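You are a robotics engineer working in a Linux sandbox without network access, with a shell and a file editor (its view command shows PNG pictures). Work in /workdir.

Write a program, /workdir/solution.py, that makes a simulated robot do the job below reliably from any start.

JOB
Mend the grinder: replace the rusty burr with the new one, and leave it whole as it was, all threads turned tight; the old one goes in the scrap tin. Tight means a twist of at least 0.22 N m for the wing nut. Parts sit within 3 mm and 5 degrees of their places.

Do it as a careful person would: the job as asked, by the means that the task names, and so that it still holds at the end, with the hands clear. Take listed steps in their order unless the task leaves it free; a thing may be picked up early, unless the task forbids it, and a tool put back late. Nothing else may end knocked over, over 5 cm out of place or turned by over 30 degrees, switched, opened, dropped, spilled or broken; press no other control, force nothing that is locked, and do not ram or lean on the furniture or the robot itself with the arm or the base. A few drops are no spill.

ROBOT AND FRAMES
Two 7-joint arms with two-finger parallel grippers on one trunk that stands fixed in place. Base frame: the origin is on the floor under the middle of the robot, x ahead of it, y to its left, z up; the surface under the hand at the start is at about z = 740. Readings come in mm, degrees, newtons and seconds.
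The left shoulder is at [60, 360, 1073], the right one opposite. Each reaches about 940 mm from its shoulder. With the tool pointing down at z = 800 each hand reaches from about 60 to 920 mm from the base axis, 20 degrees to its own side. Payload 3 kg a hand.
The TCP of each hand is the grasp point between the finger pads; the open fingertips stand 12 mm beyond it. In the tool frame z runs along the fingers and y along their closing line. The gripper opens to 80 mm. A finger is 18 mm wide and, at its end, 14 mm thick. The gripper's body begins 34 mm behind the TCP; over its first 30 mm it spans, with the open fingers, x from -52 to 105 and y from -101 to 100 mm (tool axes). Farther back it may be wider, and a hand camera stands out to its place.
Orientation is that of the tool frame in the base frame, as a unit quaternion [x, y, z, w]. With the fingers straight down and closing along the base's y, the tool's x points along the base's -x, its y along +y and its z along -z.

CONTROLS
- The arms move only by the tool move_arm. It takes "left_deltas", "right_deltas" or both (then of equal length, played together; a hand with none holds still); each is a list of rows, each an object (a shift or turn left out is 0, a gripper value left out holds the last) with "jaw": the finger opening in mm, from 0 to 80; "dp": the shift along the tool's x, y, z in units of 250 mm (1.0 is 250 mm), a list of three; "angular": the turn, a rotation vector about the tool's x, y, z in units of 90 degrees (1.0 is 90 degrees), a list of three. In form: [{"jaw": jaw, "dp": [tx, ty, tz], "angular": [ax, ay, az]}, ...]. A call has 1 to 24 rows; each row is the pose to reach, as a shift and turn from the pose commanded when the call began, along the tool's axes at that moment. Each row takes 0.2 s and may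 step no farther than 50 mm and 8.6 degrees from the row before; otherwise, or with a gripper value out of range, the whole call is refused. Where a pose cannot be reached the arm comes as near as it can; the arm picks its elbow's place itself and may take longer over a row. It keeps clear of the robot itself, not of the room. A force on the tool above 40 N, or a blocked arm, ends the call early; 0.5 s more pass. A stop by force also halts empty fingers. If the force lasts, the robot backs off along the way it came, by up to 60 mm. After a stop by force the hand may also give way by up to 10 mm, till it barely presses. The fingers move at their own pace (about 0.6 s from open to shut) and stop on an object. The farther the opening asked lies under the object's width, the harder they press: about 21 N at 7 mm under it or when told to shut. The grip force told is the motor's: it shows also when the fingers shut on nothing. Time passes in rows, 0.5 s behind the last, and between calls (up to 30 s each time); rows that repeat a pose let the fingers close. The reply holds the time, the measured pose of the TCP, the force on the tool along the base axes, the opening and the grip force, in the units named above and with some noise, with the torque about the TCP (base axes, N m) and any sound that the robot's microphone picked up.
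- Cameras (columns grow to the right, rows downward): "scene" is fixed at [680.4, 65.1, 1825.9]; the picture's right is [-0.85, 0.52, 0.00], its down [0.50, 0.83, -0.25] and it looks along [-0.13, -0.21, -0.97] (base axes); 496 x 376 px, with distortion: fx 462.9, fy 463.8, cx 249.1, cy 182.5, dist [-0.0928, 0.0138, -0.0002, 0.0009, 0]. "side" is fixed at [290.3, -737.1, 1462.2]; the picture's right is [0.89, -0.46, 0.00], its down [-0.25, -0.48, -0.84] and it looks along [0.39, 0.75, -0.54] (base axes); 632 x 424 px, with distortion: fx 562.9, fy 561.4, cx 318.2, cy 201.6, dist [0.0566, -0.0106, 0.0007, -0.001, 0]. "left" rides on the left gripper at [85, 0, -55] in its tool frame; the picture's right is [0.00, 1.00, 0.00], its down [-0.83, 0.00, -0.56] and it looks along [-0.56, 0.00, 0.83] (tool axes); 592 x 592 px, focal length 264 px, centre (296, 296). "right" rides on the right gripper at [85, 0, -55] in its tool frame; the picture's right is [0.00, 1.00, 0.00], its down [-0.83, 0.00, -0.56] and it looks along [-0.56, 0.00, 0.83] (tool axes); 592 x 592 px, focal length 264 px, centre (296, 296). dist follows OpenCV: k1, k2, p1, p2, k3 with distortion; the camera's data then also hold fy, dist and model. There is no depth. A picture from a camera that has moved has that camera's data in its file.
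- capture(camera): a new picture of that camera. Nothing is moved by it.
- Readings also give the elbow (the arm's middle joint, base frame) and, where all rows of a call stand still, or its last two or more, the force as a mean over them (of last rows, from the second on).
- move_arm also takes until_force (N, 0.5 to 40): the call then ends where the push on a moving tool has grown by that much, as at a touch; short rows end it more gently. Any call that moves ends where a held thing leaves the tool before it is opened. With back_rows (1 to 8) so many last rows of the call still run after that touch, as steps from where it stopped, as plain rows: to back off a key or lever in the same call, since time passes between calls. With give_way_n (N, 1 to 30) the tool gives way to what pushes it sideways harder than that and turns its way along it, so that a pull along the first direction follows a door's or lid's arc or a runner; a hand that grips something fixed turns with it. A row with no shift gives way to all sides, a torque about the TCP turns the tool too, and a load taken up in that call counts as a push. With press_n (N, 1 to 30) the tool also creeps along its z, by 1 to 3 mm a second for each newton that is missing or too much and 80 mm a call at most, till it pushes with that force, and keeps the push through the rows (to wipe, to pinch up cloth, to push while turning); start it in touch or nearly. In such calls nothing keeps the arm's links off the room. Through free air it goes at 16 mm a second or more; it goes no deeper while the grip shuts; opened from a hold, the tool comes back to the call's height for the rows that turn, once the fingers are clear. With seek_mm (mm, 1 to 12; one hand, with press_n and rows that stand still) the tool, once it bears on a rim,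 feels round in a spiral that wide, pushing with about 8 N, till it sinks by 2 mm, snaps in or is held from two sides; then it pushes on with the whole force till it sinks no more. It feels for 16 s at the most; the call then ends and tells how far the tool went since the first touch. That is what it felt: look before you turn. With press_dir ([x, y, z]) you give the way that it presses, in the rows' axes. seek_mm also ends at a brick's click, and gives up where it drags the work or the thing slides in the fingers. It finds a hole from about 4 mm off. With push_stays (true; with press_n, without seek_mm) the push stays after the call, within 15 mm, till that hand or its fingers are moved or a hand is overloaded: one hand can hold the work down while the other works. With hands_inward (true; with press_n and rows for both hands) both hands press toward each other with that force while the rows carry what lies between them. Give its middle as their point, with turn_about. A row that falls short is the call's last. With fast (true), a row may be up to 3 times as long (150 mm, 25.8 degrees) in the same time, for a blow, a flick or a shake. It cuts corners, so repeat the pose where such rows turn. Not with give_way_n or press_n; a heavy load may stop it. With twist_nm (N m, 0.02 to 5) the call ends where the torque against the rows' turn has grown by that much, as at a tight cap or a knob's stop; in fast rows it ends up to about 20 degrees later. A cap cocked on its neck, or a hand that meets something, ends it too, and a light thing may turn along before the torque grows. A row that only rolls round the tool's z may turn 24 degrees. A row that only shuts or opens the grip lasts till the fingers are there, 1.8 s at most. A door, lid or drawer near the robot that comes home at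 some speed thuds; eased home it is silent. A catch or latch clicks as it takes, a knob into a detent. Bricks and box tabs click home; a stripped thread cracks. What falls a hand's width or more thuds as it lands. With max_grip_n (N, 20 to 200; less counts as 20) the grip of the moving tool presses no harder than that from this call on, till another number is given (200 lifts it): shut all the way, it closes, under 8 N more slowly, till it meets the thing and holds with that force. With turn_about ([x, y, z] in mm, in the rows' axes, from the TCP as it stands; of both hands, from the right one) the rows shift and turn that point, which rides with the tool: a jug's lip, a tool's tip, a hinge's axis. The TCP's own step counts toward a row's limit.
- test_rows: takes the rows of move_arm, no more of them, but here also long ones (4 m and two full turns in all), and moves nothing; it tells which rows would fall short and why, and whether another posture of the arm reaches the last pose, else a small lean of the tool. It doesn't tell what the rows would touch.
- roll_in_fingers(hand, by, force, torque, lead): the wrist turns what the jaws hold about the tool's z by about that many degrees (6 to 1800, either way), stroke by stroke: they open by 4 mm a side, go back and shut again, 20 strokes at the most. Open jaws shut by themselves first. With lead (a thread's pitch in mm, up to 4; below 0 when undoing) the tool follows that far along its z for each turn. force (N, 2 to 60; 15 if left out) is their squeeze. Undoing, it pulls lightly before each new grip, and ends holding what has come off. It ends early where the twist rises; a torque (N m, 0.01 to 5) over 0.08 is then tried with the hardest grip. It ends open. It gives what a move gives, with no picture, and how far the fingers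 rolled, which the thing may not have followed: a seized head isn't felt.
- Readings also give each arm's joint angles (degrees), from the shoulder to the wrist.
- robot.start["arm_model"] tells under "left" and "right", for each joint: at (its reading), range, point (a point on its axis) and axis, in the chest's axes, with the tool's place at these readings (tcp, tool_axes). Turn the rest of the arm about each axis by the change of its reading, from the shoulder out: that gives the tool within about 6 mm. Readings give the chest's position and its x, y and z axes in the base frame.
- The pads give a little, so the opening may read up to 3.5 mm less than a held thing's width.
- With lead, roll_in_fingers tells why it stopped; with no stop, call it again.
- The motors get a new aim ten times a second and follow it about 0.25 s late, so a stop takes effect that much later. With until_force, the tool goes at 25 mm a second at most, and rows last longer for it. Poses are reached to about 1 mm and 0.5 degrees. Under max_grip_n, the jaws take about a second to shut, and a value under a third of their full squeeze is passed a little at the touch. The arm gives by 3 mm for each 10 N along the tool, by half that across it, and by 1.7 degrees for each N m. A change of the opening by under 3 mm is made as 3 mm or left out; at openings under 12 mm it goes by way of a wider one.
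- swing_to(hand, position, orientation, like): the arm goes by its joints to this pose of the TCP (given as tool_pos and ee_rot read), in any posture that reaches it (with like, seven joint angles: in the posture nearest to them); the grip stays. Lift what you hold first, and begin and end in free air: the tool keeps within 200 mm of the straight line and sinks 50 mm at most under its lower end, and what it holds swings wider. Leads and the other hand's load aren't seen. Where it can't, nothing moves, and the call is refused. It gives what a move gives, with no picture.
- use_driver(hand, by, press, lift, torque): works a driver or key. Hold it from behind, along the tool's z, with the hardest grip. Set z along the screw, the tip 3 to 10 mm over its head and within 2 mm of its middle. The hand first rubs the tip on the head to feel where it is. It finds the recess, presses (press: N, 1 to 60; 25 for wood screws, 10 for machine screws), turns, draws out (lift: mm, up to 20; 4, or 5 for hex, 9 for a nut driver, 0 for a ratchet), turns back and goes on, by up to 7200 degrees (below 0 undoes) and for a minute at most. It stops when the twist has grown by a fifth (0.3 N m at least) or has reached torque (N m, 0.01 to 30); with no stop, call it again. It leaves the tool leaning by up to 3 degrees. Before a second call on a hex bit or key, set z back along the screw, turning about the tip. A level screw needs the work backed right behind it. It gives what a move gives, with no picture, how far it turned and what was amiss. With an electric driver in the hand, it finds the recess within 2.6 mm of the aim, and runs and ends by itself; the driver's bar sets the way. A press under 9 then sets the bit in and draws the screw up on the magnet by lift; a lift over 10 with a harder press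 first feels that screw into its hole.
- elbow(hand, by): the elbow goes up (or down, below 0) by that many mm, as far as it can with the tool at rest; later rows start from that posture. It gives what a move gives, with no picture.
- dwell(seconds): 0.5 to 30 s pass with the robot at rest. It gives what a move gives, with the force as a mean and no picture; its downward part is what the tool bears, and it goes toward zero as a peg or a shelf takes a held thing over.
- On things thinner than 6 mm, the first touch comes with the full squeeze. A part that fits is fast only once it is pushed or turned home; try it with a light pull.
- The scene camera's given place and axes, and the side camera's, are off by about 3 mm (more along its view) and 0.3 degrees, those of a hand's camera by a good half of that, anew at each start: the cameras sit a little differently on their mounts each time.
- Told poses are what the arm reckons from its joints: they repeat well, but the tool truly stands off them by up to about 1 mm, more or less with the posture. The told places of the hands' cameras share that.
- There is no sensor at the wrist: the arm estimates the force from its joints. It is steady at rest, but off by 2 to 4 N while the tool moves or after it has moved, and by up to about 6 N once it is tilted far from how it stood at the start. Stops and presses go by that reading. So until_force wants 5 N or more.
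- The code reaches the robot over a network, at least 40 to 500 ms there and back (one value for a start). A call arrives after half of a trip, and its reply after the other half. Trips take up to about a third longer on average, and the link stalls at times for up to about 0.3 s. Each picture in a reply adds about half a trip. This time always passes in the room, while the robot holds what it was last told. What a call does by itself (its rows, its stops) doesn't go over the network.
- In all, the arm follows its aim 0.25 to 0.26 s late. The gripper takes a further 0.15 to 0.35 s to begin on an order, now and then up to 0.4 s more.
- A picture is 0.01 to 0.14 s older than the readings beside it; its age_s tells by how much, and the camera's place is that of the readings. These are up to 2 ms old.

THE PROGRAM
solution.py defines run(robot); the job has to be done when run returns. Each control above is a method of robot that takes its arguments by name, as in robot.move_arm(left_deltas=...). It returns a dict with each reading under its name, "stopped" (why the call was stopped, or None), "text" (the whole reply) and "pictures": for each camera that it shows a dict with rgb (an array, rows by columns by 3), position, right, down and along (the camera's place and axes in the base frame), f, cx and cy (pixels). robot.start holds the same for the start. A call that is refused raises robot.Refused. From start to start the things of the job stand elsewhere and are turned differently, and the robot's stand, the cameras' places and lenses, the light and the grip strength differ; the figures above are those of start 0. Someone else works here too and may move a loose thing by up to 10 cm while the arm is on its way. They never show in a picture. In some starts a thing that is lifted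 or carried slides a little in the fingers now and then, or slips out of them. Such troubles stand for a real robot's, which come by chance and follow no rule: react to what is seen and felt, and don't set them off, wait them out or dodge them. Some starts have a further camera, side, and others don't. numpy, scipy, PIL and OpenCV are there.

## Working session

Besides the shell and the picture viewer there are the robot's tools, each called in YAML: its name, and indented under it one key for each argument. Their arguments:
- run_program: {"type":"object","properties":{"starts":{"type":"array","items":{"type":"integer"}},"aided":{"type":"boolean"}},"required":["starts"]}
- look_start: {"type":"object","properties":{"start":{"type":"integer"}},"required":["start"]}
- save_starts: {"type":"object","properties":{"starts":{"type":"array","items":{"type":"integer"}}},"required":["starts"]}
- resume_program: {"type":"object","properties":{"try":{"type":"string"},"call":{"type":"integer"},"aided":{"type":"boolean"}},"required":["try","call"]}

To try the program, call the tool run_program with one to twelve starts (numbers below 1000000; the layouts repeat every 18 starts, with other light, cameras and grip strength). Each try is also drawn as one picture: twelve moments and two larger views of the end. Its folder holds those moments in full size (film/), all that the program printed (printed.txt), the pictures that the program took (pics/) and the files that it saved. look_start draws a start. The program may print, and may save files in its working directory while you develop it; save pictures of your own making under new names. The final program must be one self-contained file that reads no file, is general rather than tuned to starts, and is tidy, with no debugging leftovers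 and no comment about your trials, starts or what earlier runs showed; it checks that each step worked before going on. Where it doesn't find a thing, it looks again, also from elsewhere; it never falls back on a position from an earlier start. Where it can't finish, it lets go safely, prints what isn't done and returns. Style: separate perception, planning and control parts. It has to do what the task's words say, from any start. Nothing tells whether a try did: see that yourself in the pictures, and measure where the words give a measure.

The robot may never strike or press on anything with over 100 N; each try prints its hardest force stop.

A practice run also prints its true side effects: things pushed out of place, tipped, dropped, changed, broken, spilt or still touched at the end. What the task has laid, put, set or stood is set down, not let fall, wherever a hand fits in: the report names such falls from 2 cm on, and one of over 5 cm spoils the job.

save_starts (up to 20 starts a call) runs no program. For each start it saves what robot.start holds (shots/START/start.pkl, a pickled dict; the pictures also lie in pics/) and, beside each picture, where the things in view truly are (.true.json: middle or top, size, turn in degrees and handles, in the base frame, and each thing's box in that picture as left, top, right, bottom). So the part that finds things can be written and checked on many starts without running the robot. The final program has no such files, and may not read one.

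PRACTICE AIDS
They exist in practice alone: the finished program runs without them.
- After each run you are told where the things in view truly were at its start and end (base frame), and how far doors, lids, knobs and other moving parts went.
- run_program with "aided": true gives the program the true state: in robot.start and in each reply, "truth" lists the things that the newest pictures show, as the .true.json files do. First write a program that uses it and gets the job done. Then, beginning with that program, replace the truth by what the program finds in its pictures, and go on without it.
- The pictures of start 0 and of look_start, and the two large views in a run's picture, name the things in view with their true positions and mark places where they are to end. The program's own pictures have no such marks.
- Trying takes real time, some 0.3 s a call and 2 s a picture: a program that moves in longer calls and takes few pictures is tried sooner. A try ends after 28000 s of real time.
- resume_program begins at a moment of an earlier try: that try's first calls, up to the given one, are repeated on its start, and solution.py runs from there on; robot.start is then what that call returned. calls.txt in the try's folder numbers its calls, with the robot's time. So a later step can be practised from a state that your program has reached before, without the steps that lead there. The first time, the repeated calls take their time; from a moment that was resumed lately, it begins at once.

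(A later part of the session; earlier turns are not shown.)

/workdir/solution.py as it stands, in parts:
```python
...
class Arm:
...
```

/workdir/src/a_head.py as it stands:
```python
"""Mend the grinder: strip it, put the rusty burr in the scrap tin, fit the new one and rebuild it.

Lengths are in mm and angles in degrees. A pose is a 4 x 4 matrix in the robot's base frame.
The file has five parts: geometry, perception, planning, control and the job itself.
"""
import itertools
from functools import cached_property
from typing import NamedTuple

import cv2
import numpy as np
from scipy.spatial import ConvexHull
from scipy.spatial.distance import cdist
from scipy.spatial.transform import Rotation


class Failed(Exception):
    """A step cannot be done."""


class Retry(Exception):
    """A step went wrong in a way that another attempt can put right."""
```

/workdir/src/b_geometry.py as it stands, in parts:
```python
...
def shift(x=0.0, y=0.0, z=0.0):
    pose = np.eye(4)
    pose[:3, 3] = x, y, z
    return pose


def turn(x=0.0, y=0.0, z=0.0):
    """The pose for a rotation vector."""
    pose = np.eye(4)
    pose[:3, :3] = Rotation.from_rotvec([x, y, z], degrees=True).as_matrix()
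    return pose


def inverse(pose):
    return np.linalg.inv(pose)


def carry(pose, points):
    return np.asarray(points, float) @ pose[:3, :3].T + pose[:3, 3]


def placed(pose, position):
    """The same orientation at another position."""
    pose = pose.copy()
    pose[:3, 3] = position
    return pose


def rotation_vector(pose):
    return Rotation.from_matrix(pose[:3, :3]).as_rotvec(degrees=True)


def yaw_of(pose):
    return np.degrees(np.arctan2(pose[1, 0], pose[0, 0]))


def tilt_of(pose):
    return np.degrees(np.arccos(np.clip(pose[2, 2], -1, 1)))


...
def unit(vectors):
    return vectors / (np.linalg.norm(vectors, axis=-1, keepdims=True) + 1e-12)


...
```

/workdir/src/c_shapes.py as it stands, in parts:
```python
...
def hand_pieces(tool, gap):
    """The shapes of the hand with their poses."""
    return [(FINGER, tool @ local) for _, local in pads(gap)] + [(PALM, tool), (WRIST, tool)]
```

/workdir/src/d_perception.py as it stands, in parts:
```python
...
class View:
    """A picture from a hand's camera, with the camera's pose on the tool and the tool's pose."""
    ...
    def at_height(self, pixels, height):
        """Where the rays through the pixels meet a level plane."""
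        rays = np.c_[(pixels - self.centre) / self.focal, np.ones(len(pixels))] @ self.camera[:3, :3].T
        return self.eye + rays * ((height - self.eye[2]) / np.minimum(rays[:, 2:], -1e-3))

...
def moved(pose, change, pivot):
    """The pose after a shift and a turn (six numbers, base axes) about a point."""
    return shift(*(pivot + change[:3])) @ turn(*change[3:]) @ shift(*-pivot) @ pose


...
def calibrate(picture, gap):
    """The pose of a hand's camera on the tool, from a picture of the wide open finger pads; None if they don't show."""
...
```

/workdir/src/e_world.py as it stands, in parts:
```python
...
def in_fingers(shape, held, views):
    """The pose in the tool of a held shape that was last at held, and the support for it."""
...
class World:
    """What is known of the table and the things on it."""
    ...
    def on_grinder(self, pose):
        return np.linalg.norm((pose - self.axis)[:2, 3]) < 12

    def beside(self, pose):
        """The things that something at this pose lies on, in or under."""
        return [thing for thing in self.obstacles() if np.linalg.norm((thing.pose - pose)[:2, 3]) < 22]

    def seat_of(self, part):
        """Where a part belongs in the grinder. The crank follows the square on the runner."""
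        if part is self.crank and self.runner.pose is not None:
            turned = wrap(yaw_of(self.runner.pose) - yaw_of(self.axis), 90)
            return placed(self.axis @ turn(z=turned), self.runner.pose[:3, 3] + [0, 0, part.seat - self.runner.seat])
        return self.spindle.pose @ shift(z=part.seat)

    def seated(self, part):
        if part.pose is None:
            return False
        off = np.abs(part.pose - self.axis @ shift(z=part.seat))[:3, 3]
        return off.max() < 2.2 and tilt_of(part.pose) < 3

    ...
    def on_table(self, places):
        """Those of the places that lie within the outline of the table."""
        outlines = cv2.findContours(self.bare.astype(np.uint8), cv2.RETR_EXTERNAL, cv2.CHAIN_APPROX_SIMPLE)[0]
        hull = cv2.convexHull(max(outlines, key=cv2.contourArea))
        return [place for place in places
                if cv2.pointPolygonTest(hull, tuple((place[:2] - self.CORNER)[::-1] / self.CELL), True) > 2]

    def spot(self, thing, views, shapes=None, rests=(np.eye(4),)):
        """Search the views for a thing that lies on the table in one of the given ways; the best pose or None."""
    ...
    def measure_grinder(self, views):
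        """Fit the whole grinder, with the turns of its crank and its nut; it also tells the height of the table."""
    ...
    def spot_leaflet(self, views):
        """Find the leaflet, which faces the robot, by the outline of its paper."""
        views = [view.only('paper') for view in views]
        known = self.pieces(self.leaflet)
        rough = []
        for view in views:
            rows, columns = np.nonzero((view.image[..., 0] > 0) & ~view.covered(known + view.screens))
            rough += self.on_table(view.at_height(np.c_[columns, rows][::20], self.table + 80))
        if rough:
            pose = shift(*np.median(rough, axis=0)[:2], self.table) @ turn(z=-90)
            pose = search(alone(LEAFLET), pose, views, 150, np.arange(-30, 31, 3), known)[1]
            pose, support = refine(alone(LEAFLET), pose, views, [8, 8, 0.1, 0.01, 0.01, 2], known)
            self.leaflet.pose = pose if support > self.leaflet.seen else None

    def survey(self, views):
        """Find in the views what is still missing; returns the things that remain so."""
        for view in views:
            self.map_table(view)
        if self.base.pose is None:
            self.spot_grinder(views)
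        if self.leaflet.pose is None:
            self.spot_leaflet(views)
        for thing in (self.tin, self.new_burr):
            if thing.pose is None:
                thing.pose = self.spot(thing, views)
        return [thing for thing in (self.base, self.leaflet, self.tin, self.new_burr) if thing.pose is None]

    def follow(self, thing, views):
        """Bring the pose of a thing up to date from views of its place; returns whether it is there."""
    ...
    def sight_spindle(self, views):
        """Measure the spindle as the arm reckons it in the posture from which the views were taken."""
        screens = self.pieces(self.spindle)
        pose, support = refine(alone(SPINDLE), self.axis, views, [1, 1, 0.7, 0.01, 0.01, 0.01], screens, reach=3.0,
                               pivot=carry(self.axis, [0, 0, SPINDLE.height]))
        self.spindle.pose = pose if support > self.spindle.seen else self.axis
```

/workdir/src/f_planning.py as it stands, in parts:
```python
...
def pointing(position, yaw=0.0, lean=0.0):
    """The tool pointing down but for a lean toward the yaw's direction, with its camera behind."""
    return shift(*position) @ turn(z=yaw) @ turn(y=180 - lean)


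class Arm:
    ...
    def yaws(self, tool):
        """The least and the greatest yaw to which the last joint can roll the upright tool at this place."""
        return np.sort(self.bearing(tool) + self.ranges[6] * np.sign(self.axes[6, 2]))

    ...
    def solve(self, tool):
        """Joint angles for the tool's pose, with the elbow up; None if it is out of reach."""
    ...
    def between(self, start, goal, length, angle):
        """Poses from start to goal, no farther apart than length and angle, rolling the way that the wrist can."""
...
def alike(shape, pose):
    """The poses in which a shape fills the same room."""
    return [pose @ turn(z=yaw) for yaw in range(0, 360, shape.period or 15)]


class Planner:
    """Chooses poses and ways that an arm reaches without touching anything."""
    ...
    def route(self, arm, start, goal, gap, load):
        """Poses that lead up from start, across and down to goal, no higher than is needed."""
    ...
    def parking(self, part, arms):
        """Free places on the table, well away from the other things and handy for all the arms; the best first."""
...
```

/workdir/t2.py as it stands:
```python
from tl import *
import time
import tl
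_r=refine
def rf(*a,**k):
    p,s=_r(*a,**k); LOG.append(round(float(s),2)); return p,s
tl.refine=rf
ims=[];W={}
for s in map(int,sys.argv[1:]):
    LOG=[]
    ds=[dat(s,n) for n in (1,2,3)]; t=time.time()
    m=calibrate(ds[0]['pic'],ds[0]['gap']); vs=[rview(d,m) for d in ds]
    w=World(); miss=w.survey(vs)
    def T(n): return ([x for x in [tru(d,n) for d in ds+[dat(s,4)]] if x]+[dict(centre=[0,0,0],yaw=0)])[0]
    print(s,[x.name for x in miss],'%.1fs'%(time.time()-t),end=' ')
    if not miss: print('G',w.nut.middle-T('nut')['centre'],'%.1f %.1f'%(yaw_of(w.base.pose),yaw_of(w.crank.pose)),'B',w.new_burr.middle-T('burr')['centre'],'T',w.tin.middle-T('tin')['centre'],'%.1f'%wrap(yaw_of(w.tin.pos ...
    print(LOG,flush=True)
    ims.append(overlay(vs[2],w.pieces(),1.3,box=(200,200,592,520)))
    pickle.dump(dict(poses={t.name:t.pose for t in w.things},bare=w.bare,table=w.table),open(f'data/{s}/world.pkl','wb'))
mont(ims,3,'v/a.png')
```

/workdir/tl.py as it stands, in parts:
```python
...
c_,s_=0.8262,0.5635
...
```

```bash
cd /workdir; python3 - <<'E'
p='/workdir/src/e_world.py'; s=open(p).read()
s=s.replace('''            rough += self.on_table(view.at_height(np.c_[columns, rows][::20], self.table + 80))
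''','''            places = view.at_height(np.c_[columns, rows][::20], self.table + 80)
            rough += list(places[np.linalg.norm(places - self.base.middle, axis=1) < 450])
''').replace("Find the leaflet, which faces the robot, by","Find the leaflet, which stands near the grinder and faces the robot, by")
s=s.replace("        if self.leaflet.pose is None:\n            self.spot_leaflet","        if self.leaflet.pose is None and self.base.pose is not None:\n            self.spot_leaflet")
open(p,'w').write(s)
E
cat > src/g_control.py <<'E'


# ======================================================================================
# Control: moving one hand, feeling with it and looking through its camera
# ======================================================================================

class Hand:
    """One arm with its gripper and its camera."""

    def __init__(self, robot, side):
        self.robot, self.side, self.arm = robot, side, Arm(robot.start, side)
        self.mount = None               # the camera's pose on the tool, once measured
        self.part = self.held = self.grip = None    # what it holds, that part's pose in the tool, and how
        self.read(robot.start)
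        self.aim = self.tool            # the pose last commanded

    @property
    def load(self):
        return [(self.part.shape, self.held)] if self.part else []

    def read(self, reply):
        self.tool = shift(*reply[f'{self.side}_tool_pos'])
        self.tool[:3, :3] = Rotation.from_quat(reply[f'{self.side}_ee_rot']).as_matrix()
        self.gap = reply[f'{self.side}_finger_gap']
        self.twist = reply[f'{self.side}_wrist_torque'][2]
        self.joints = np.array(reply[f'{self.side}_joint angles'])

    def play(self, poses, jaw=None, **limits):
        """Go through the poses and come to rest; returns whether nothing stopped the hand."""
        poses = [*poses, poses[-1], poses[-1]]
        while poses:
            batch, poses = poses[:22], poses[22:]
            rows, turned = [], np.zeros(3)
            for step in inverse(self.aim) @ batch:
                rotation = rotation_vector(step)
                turned = rotation - 360 * unit(rotation) if rotation @ turned < -90 ** 2 else rotation
                rows.append({'dp': (step[:3, 3] / 250).tolist(), 'angular': (turned / 90).tolist()})
            if jaw is not None:
                rows[0]['jaw'] = float(jaw)
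            reply = self.robot.move_arm(**{f'{self.side}_deltas': rows}, **limits)
            self.read(reply)
            astray = np.linalg.norm((self.tool - batch[-1])[:3, 3]) > 6
            self.aim = self.tool if reply['stopped'] or astray else batch[-1]
            if self.part and self.gap < self.grip.width - 5:
                lost, self.part = self.part, None
                raise Retry(f'the {lost.name} slipped out of the fingers')
            if reply['stopped'] or astray:
                return False
        return True

    def move(self, *goals, jaw=None):
        """Go through free air, in straight lines."""
        pace, poses = (25, 5) if self.part else (40, 7), [self.aim]
        for goal in goals:
            if not np.allclose(goal, poses[-1], atol=1e-3):
                poses += self.arm.between(poses[-1], goal, *pace)
        if not self.play(poses[1:] or poses, jaw):
            raise Retry('the hand was held up on its way')

    def settle(self, goal, within=0.25):
        """Go to a pose and work off the arm's small errors."""
        self.move(goal)
        for _ in range(3):
            error = (goal - self.tool)[:3, 3]
            if np.linalg.norm(error[:2]) < within:
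                break
            self.play([shift(*error) @ self.aim])

    def feel(self, distance, force=6.0):
        """Go up or down by the distance, but no farther than a touch; returns how much of the way is left."""
        goal = shift(z=distance) @ self.aim
        height = self.tool[2, 3] + distance
        self.play(self.arm.between(self.aim, goal, 1.5 if abs(distance) < 20 else 5, 5), until_force=force)
        return abs(self.tool[2, 3] - height)

    def roll(self, angle, rise=0.0, step=22.5, jaw=None, **limits):
        """Turn the upright tool anticlockwise about its own axis."""
        count = int(np.ceil(abs(angle) / step)) or 1
        shares = np.arange(1, count + 1) / count
        opening = [] if jaw is None else [self.aim]
        return self.play(opening + [self.aim @ shift(z=-rise * t) @ turn(z=-angle * t) for t in shares], jaw, **limits)

    def set_jaw(self, jaw):
        self.play([self.aim], jaw)

    def look(self):
        picture = self.robot.capture(camera=self.side)['pictures'][self.side]
        if self.mount is None and self.gap > 78:
            self.mount = calibrate(picture, self.gap)
        screens = hand_pieces(self.tool, self.gap)[:3] + [(shape, self.tool @ held) for shape, held in self.load]
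        return View(picture, CAMERA_MOUNT if self.mount is None else self.mount, self.tool, screens)
E
cat > src/h_job.py <<'E'


# ======================================================================================
# The job
# ======================================================================================

class Job:
    """The steps of the job. Each step starts from what is known of the world, so it can be tried again."""

    ATTEMPTS = 6
    SURVEY = [(520, -330, 1120), (520, -80, 1120), (500, 120, 1120), (620, -200, 1100), (600, 40, 1100), (480, -520, 1120)]

    def __init__(self, robot):
        self.world = World()
        self.plan = Planner(self.world)
        self.hands = self.right, self.left = Hand(robot, 'right'), Hand(robot, 'left')
        self.hand = self.right          # the one at work
        self.last_seen = {}             # where each part lay when it was picked up

    def steps(self):
        world = self.world
        stack = [world.bush, world.crank, world.bell, world.runner]
        return [('find the things', self.survey), ('measure the grinder', self.measure),
                *[(f'take off the {part.name}', partial(self.park, part)) for part in [world.nut, *stack]],
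                ('put the rusty burr in the tin', self.scrap),
                *[(f'fit the {part.name}', partial(self.fit, part)) for part in [world.new_burr, *stack[::-1]]],
                ('start the wing nut', self.start_nut), ('tighten the wing nut', self.tighten_nut)]

    def run(self):
        steps = self.steps()
        try:
            while steps:
                self.persist(*steps[0])
                del steps[0]
            print('Done: the new burr is fitted, the nut is tight and the rusty burr is in the tin.')
        except Failed as trouble:
            print(f'Stopped: {trouble}. Not done: {"; ".join(name for name, _ in steps)}.')
        self.withdraw()

    def persist(self, name, step):
        for _ in range(self.ATTEMPTS):
            try:
                return step()
            except Retry as trouble:
                print(f'{name}: {trouble}')
        raise Failed(f'could not {name}')

    # ---- getting about

    def travel(self, goal, jaw=None):
        hand = self.hand
        up, down, goal = self.plan.route(hand.arm, hand.aim, goal, max(hand.gap, jaw or 0), hand.load)
        hand.move(up)
        hand.move(down, goal, jaw=jaw)

    def rest(self):
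        """Take the hand at work out of the other one's way."""
        self.travel(pointing(self.hand.arm.shoulder * [1, 1.5, 1] + [400, 0, 40]), jaw=80)

    def use(self, hand):
        if hand is not self.hand:
            self.rest()
            self.hand = hand
        if hand.mount is None:
            self.rest()
            hand.look()

    def withdraw(self):
        self.rest()

    # ---- finding things

    def survey(self):
        self.hand = self.left
        self.rest()
        self.hand, views = self.right, []
        for place in self.SURVEY:
            self.travel(pointing(place), jaw=20 if len(views) == 1 else 80)
            views.append(self.hand.look())
            if len(views) >= 3 and not self.world.survey(views):
                return
        missing = [thing.name for thing in self.world.survey(views) if thing is not self.world.leaflet]
        if missing:
            raise Retry(f'the {missing[0]} is not to be seen')

    def measure(self):
        world, views = self.world, []
        for yaw in (-60, 30, 120):
            self.travel(pointing(world.nut.pose[:3, 3] + [0, 0, 50], yaw), jaw=80)
            views.append(self.hand.look())
        world.measure_grinder(views)
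        if not world.follow(world.nut, views):
            raise Retry('the wing nut is not to be seen')

    def find(self, thing):
        """Look for a thing that isn't where it was thought to be."""
        world, views = self.world, []
        last, thing.pose = self.last_seen[thing], None
        self.use(self.right)
        places = [last[:3, 3] * [1, 1, 0] + [-90, 0, world.table + 240], *self.SURVEY]
        for place in places:
            if self.hand.arm.solve(pointing(place)) is None:
                continue
            self.travel(pointing(place), jaw=80)
            views.append(self.hand.look())
            thing.pose = last
            if world.follow(thing, views[-1:]):
                return
            thing.pose = None
            thing.pose = world.spot(thing, views[-2:])
            if thing.pose is not None:
                return
        raise Retry(f'the {thing.name} is not to be found')

    def approach(self, thing, tool, gap):
        """Bring the tool over its place at a thing, and make sure that the thing is still there.

        Returns the tool's pose at the thing as it lies now.
        """
        world, views, planned = self.world, [], thing.pose
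        self.last_seen[thing] = planned
        for height in (30,) if world.on_grinder(planned) else (70, 30):
            before = thing.pose
            goal = shift(z=height) @ before @ inverse(planned) @ tool
            self.hand.move(goal) if views else self.travel(goal, jaw=gap)
            views.append(self.hand.look())
            if not world.follow(thing, views):
                self.find(thing)
                raise Retry(f'the {thing.name} had been moved')
            moved_by = np.abs(carry(thing.pose - before, thing.shape.skin)).max()
            if moved_by > (10 if len(views) == 1 else 3):
                raise Retry(f'the {thing.name} had shifted')
        return thing.pose @ inverse(planned) @ tool

    # ---- handling parts

    def rise(self, pose):
        """How far something at this pose must be lifted to be free."""
        top = self.world.axis[2, 3] + SPINDLE.height
        return top + 12 - pose[2, 3] if self.world.on_grinder(pose) else 70

    def stance(self, hand, shape, pose, tool, gap, margin):
        """The best tool pose for having a shape at a pose, with the tool as given in the shape's frame; or None."""
        tools = [turned @ tool for turned in alike(shape, pose)]
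        return self.plan.stance(hand.arm, tools, gap, self.world.beside(pose), self.rise(pose), margin)

    def choose(self, part, goal):
        """A hand, a grip and a tool pose with which to take the part so that it can be put at the goal; or None."""
        fine_work = self.world.on_grinder(part.pose) or goal is not None and self.world.on_grinder(goal)
        hands = self.hands[:1] if fine_work else self.hands
        for margin, grip, hand in itertools.product((10, 5, 2), GRIPS[part.shape], hands):
            if goal is None or self.stance(hand, part.shape, goal, grip.tool, grip.width + 6, margin) is not None:
                tool = self.stance(hand, part.shape, part.pose, grip.tool, grip.opening, margin)
                if tool is not None:
                    return hand, grip, tool
        return None

    def fetch(self, part, goal=None):
        """Get the part into a hand that can put it at the goal. A burr changes grips on top of the bell."""
        if self.hand.part is part:
            return
        if part.pose is None:
            self.find(part)
        choice = self.choose(part, goal)
        if choice is None and part.shape is BURR and self.world.bell not in self.world.beside(part.pose):
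            self.take(part, self.choose(part, self.stand()))
            self.lay(self.stand(), self.world.bell)
            choice = self.choose(part, goal)
        self.take(part, choice)

    def stand(self):
        return self.world.bell.pose @ shift(z=BELL.height)

    def take(self, part, choice):
        if choice is None:
            raise Failed(f'no hand can get at the {part.name}')
        hand, grip, tool = choice
        self.use(hand)
        tool = self.approach(part, tool, grip.opening)
        hand.settle(shift(z=16) @ tool, 0.5)
        if hand.feel(tool[2, 3] - hand.tool[2, 3], 8) > 3:
            hand.feel(25, 15)
            raise Retry(f'the fingers met something on their way to the {part.name}')
        hand.settle(tool, 0.5)
        hand.held = inverse(hand.tool) @ tool @ inverse(grip.tool)
        hand.held[1, 3] = 0
        self.shut(grip)
        hand.part, hand.grip = part, grip
        self.last_seen[part], part.pose = part.pose, None
        if part is self.world.nut and self.world.on_grinder(self.last_seen[part]):
            self.unscrew()
        if hand.feel(self.rise(hand.tool @ hand.held), 14) > 5:
            self.release()
            raise Retry(f'the {part.name} stuck')

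    def shut(self, grip):
        self.hand.set_jaw(0)
        if abs(self.hand.gap - grip.width + 1) > 3:
            self.hand.set_jaw(grip.opening)
            self.hand.feel(30, 15)
            raise Retry('the fingers did not get a proper hold')

    def release(self, opening=None):
        """Let go, lift the hand and look whether the part stays as it was left."""
        hand = self.hand
        part, hand.part = hand.part, None
        self.last_seen[part] = part.pose = hand.tool @ hand.held
        hand.set_jaw(opening or hand.grip.opening)
        hand.feel(35, 15)
        if not self.world.follow(part, [hand.look()]):
            part.pose = None
            raise Retry(f'the {part.name} did not stay where it was put')

    def check_hold(self, views):
        hand = self.hand
        held, support = in_fingers(hand.part.shape, hand.held, views)
        if support > hand.part.seen:
            hand.held = held

    def placing(self, pose):
        """The tool pose that has the held part at the pose."""
        hand = self.hand
        for margin in (10, 5, 2):
            tool = self.stance(hand, hand.part.shape, pose, inverse(hand.held), hand.gap + 6, margin)
            if tool is not None:
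                return tool
        raise Retry(f'the {hand.part.name} cannot be put there as it is held')

    def lay(self, pose, support=None):
        """Set the held part down at the pose, on the table or on a support that may have been moved."""
        hand = self.hand
        tool = self.placing(pose)
        self.travel(shift(z=30) @ tool)
        view = hand.look()
        self.check_hold([view])
        if support:
            pose = inverse(support.pose) @ pose
            if not self.world.follow(support, [view]):
                raise Retry(f'the {support.name} is not there')
            pose = support.pose @ pose
        tool = self.placing(pose)
        hand.settle(shift(z=8) @ tool, 0.5)
        if hand.feel(-14) > 10:
            hand.feel(25, 15)
            raise Retry(f'the {hand.part.name} met something on its way down')
        self.release(hand.gap + 7 if support is self.world.tin else None)

    # ---- the steps

    def park(self, part):
        world = self.world
        self.fetch(part)
        arms = [hand.arm for hand in (self.hands if part is world.bell else [self.hand])]
        for place in self.plan.parking(part, arms)[:40:2]:
            pose = placed(world.axis, place)
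            if self.stance(self.hand, part.shape, pose, inverse(self.hand.held), self.hand.grip.opening, 10) is not None:
                return self.lay(pose)
        raise Failed(f'there is no room for the {part.name}')

    def scrap(self):
        world = self.world
        self.fetch(world.old_burr, world.tin.pose @ shift(z=4))
        self.lay(world.tin.pose @ shift(z=4), world.tin)

    def line_up(self, part):
        """Hold the part over the spindle and measure that from both sides; returns the part's turn to its seat."""
        hand, seat = self.hand, self.world.seat_of(part)
        tool = self.placing(seat)
        over = shift(z=self.rise(seat)) @ tool
        views = []
        for side in (-25, 25):
            hand.move(over @ shift(y=side)) if views else self.travel(over @ shift(y=side))
            views.append(hand.look())
        self.world.sight_spindle(views)
        if part is self.world.crank:
            self.world.follow(self.world.runner, views)
        self.check_hold(views)
        return inverse(seat) @ tool @ hand.held

    def fit(self, part):
        world = self.world
        self.fetch(part, world.seat_of(part))
        hand = self.hand
        self.line_up(part)
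        seat = world.seat_of(part)
        turned = inverse(seat) @ self.placing(seat) @ hand.held
        entry = {world.bell: 4, world.crank: 13}.get(part, SPINDLE.height - part.seat)
        hand.move(shift(z=self.rise(seat) - 4) @ seat @ turned @ inverse(hand.held))
        if self.rise(seat) - entry > 20:
            hand.feel(entry + 12 - self.rise(seat), 8)
        for x, y in AROUND:
            self.check_hold([hand.look()])
            tool = seat @ turned @ inverse(hand.held)
            tool = shift(*(turn(z=hand.arm.yaw(tool)) @ [x, y, 0, 0])[:3]) @ tool
            hand.settle(shift(z=entry + 3) @ tool)
            hand.feel(-10)
            if hand.tool[2, 3] < tool[2, 3] + entry - 2.5:
                break
            hand.feel(7, 15)
        else:
            raise Retry(f'the {part.name} would not go on')
        if hand.tool[2, 3] > tool[2, 3] + 12:
            hand.feel(tool[2, 3] + 8 - hand.tool[2, 3], 10)
        hand.feel(tool[2, 3] - 5 - hand.tool[2, 3], 8)
        self.release()
        if not world.seated(part):
            raise Retry(f'the {part.name} is not down on its seat')

    def nut_is_free(self):
        """Pull lightly on the held nut."""
        free = self.hand.feel(3, 20) < 1.4
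        if not free:
            self.hand.move(shift(z=-3) @ self.hand.aim)
        return free

    def unscrew(self):
        hand = self.hand
        end = hand.arm.yaws(hand.tool)[1] - 6
        for _ in range(20):
            angle = end - hand.arm.yaw(hand.aim)
            hand.roll(angle, angle * PITCH / 360)
            if (hand.tool @ hand.held)[2, 3] > self.world.axis[2, 3] + SPINDLE.height - 3.5 and self.nut_is_free():
                return
            hand.part = None
            hand.roll(-180, jaw=hand.grip.opening)
            self.shut(hand.grip)
            hand.part = self.world.nut
        raise Failed('the wing nut does not come off')

    def start_nut(self):
        world, nut = self.world, self.world.nut
        self.fetch(nut, world.seat_of(nut))
        hand = self.hand
        self.line_up(nut)
        low, high = hand.arm.yaws(world.axis) + [10, -10]
        top = placed(turn(z=high + 90), carry(world.spindle.pose, [0, 0, SPINDLE.height]))
        hand.move(shift(z=8) @ top @ inverse(hand.held))
        hand.settle(shift(z=3) @ top @ inverse(hand.held))
        hand.feel(-8, 5)
        start = hand.aim
        hand.play([top @ shift(z=-angle * PITCH / 360) @ turn(z=-angle) @ inverse(top) @ start
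                   for angle in np.arange(7.5, high - low, 7.5)])
        if self.nut_is_free():
            raise Retry('the thread did not take')
        self.release()

    def tighten_nut(self):
        world, nut, hand = self.world, self.world.nut, self.hand
        low, high = hand.arm.yaws(world.axis) + [10, -10]
        start = high - (high - yaw_of(nut.pose)) % 180
        height = nut.pose[2, 3]
        hand.move(pointing([*world.axis[:2, 3], height + 45], start), jaw=32)
        hand.feel(-24, 8)
        twists = [0.0]
        for _ in range(400):
            if np.mean(twists[-3:]) > TIGHT and len(twists) > 3:
                break
            left = hand.arm.yaw(hand.aim) - low
            if left < 2:
                hand.roll(30)
                hand.roll(180, jaw=58)
                hand.set_jaw(32)
            elif twists[-1] > 0.15:
                hand.roll(-2.5)
            else:
                hand.roll(-left, -left * PITCH / 360, step=5, twist_nm=0.25)
            twists.append(hand.twist)
        hand.roll(20)
        hand.feel(35, 15)
        world.follow(nut, [hand.look()])


PITCH = 1.5
TIGHT = 0.38
AROUND = [(0, 0), (1.2, 0), (-1.2, 0), (0, 1.2), (0, -1.2), (2, 1.2), (-2, -1.2), (2, -1.2), (-2, 1.2)]


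def run(robot):
    Job(robot).run()
E
sed -i 's/from functools import cached_property/from functools import cached_property, partial/' src/a_head.py
cat > dev/trace.py <<'E'


# ---------------- development tracing (not part of the final program) ----------------
import pickle as _pk, sys as _sys, time as _time, traceback as _tb
np.set_printoptions(suppress=True, precision=1, linewidth=250)
_L = dict(n=0, calls=0, t=0, truth={}, f=None, job=None)
def _log(*a):
    if _L['f'] is None: _L['f'] = open('log.txt', 'w')
    print('c%d %.0fs' % (_L['calls'], _L['t']), *a, file=_L['f'], flush=True)
def _stack():
    f, out = _sys._getframe(2), []
    while f:
        if isinstance(f.f_locals.get('self'), Job) and f.f_code.co_name not in ('run', 'persist') and not f.f_code.co_name.startswith('_'): out.append(f.f_code.co_name)
        f = f.f_back
    return '.'.join(out[::-1][-3:])
class _Robot:
    def __init__(s, r): s.r, s.start, s.Refused = r, r.start, r.Refused
    def __getattr__(s, name):
        def call(**k):
            rep = getattr(s.r, name)(**k); _L['calls'] += 1; _L['t'] = rep.get('time', _L['t']); _L['rep'] = rep
            if name == 'capture':
                _L['truth'] = {t['name']: t for t in rep.get('truth') or []}
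            return rep
        return call
_NAMES = {'rusty burr': 'rusty burr', 'new burr': 'burr', 'runner': 'grinder runner', 'bell': 'grinder bell', 'crank': 'grinder crank', 'bush': 'brass bush', 'wing nut': 'wing nut'}
def _err(thing, pose):
    t = _L['truth'].get(_NAMES.get(thing.name))
    if not t or pose is None: return ''
    return 'err %s tyaw %.0f ttilt %s' % (carry(pose, thing.shape.middle) - t['centre'], t['yaw'], t['tilt'])
def _p(T): return 'None' if T is None else '%s y%.1f t%.1f' % (T[:3, 3], yaw_of(T), tilt_of(T))
def _wrap(owner, name, after):
    f = getattr(owner, name) if owner else globals()[name]
    def g(*a, **k):
        r = f(*a, **k); after(r, *a, **k); return r
    setattr(owner, name, g) if owner else globals().__setitem__(name, g)
def _a_play(r, h, poses, jaw=None, **k):
    rep = _L['rep']; j = h.arm.solve(h.tool)
    extra = [l for l in rep['text'].split('\n') if not l.startswith(('time', 'left_', 'right_', 'chest', 'stops so far')) and l != rep['stopped']]
    _log(' ', _stack(), h.side[0], h.tool[:3, 3], 'y%.0f l%.0f' % (h.arm.yaw(h.tool), 180 - tilt_of(h.tool)), 'e', (h.tool - poses[-1])[:3, 3], 'gap', h.gap, 'F', np.array(rep[h.side + '_ft_force']), 'Tz', h.twist,
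         '' if j is not None and np.abs(j - h.joints).max() < 25 else 'J %s own %s' % (h.joints.round(), None if j is None else j.round()), k or '', (rep['stopped'] or '')[:110], str(extra)[:200] if extra else '')
_wrap(Hand, 'play', _a_play)
def _a_look(v, h):
    _L['n'] += 1; v.n = _L['n']; w = _L['job'].world
    pic = dict(v.picture); pic['png'] = cv2.imencode('.png', pic.pop('rgb'))[1]
    _pk.dump(dict(pic=pic, tag=_stack(), tool=h.tool, gap=h.gap, mount=v.mount, part=h.part and h.part.name, held=h.held, truth=list(_L['truth'].values()), axis=w.axis, table=w.table,
                  poses={t.name: t.pose for t in w.things}), open('v%03d.pkl' % v.n, 'wb'))
    _log('  LOOK', v.n)
_wrap(Hand, 'look', _a_look)
_wrap(None, 'refine', lambda r, *a, **k: _L.setdefault('sup', []).append(round(float(r[1]), 2)))
_wrap(World, 'follow', lambda r, w, t, v: _log('  FOLLOW', t.name, r, _L['sup'][-1], _p(t.pose), _err(t, t.pose)))
_wrap(World, 'spot', lambda r, w, t, *a, **k: _log('  SPOT', t.name, _L['sup'][-3:], _p(r), _err(t, r)))
_wrap(World, 'sight_spindle', lambda r, w, v: _log('  SPINDLE', _L['sup'][-1], (w.spindle.pose - w.axis)[:3, 3].round(2).tolist()))
_wrap(World, 'measure_grinder', lambda r, w, v: _log('  AXIS', _p(w.axis), _err(w.nut, w.nut.pose)))
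def _a_hold(r, j, v):
    h = j.hand; d = h.held @ h.grip.tool
    _log('  HELD', h.part.name, _L['sup'][-2:], d[:3, 3], rotation_vector(d), _err(h.part, h.tool @ h.held))
_wrap(Job, 'check_hold', _a_hold)
_persist = Job.persist
def _my_persist(j, name, step):
    def traced():
        _log('STEP', name)
        try: return step()
        except (Retry, Failed) as e: _log('TROUBLE', e); raise
    return _persist(j, name, traced)
Job.persist = _my_persist
def run(robot):
    _L['job'] = job = Job(_Robot(robot)); t0 = _time.process_time()
    try: job.run()
    except Exception: _log(_tb.format_exc()); print(_tb.format_exc()[-400:])
    _log('END cpu %.0f' % (_time.process_time() - t0))
E
cat > mk.sh <<'E'
cd /workdir; cat src/[a-h]_*.py > solution.py; [ "$1" = final ] || cat dev/trace.py >> solution.py; python3 -c "import solution"
E
sh mk.sh; python3 t2.py 29 28 | cut -c1-200
```

```text
29 [] 8.2s G [2.37 1.7  1.59] -90.4 -90.8 B [1.77 1.32 1.37] T [3.07 1.84 2.04] -0.1 L [1077.85  -22.46] -90[0.31, 0.3, 0.53, 0.54, 0.53, 0.59, 0.54, 0.3, 0.66, 0.24, 0.17]
28 [] 10.3s G [ 0.65  1.18 -0.99] -90.1 -90.0 B [-0.63  1.25 -0.43] T [755.26  94.9  751.35] -80.5 L [ 999.14 -270.75] -82[0.29, 0.29, 0.51, 0.52, 0.56, 0.65, 0.43, 0.35, 0.62, 0.62, 0.21]
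```

run_program:
  starts: [0]
  aided: true

```text
start 0: the program ran to its end; ended at 244 s after 108 calls; force stops 0; side effects: none; picture: runs/014_start0/film.png
truly, at the start (base frame, mm): burr middle [617.0, -82.0, 746.0], turned 121.0 degrees; grinder runner middle [670.0, -190.0, 861.0], turned -90.0 degrees; grinder bell middle [670.0, -190.0, 841.0], turned -90.0 degrees; grinder crank middle [670.0, -223.0, 916.0], turned -90.0 degrees; brass bush middle [670.0, -190.0, 909.0], turned -90.0 degrees; wing nut middle [670.0, -190.0, 924.0], turned -90.0 degrees; scrap tin top [597.0, 129.0, 744.0], turned -57.0 degrees; scrap tin middle [597.0, 129.0, 752.0], turned -57.0 degrees
truly, at the end (base frame, mm): burr middle [617.0, -82.0, 746.0], turned 121.0 degrees; grinder runner middle [669.0, -190.0, 861.0], turned -126.0 degrees; grinder bell middle [670.0, -190.0, 841.0], turned -90.0 degrees; grinder crank middle [649.0, -218.0, 915.0], turned -126.0 degrees; brass bush middle [530.0, 0.0, 744.0], turned -79.0 degrees; wing nut middle [668.0, -420.0, 751.0], turned 92.0 degrees; scrap tin top [597.0, 129.0, 744.0], turned -57.0 degrees; folded teal t-shirt middle [522.0, 705.0, 771.0], turned -89.0 degrees; folded teal t-shirt middle [525.0, 709.0, 750.0], turned -91.0 degrees
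take off the crank: the crank had been moved
Stopped: no hand can get at the crank. Not done: take off the crank; take off the bell; take off the runner; put the rusty burr in the tin; fit the new burr; fit the runner; fit the bell; fit the crank; fit the bush; start the wing nut; tighten the wing nut.
```

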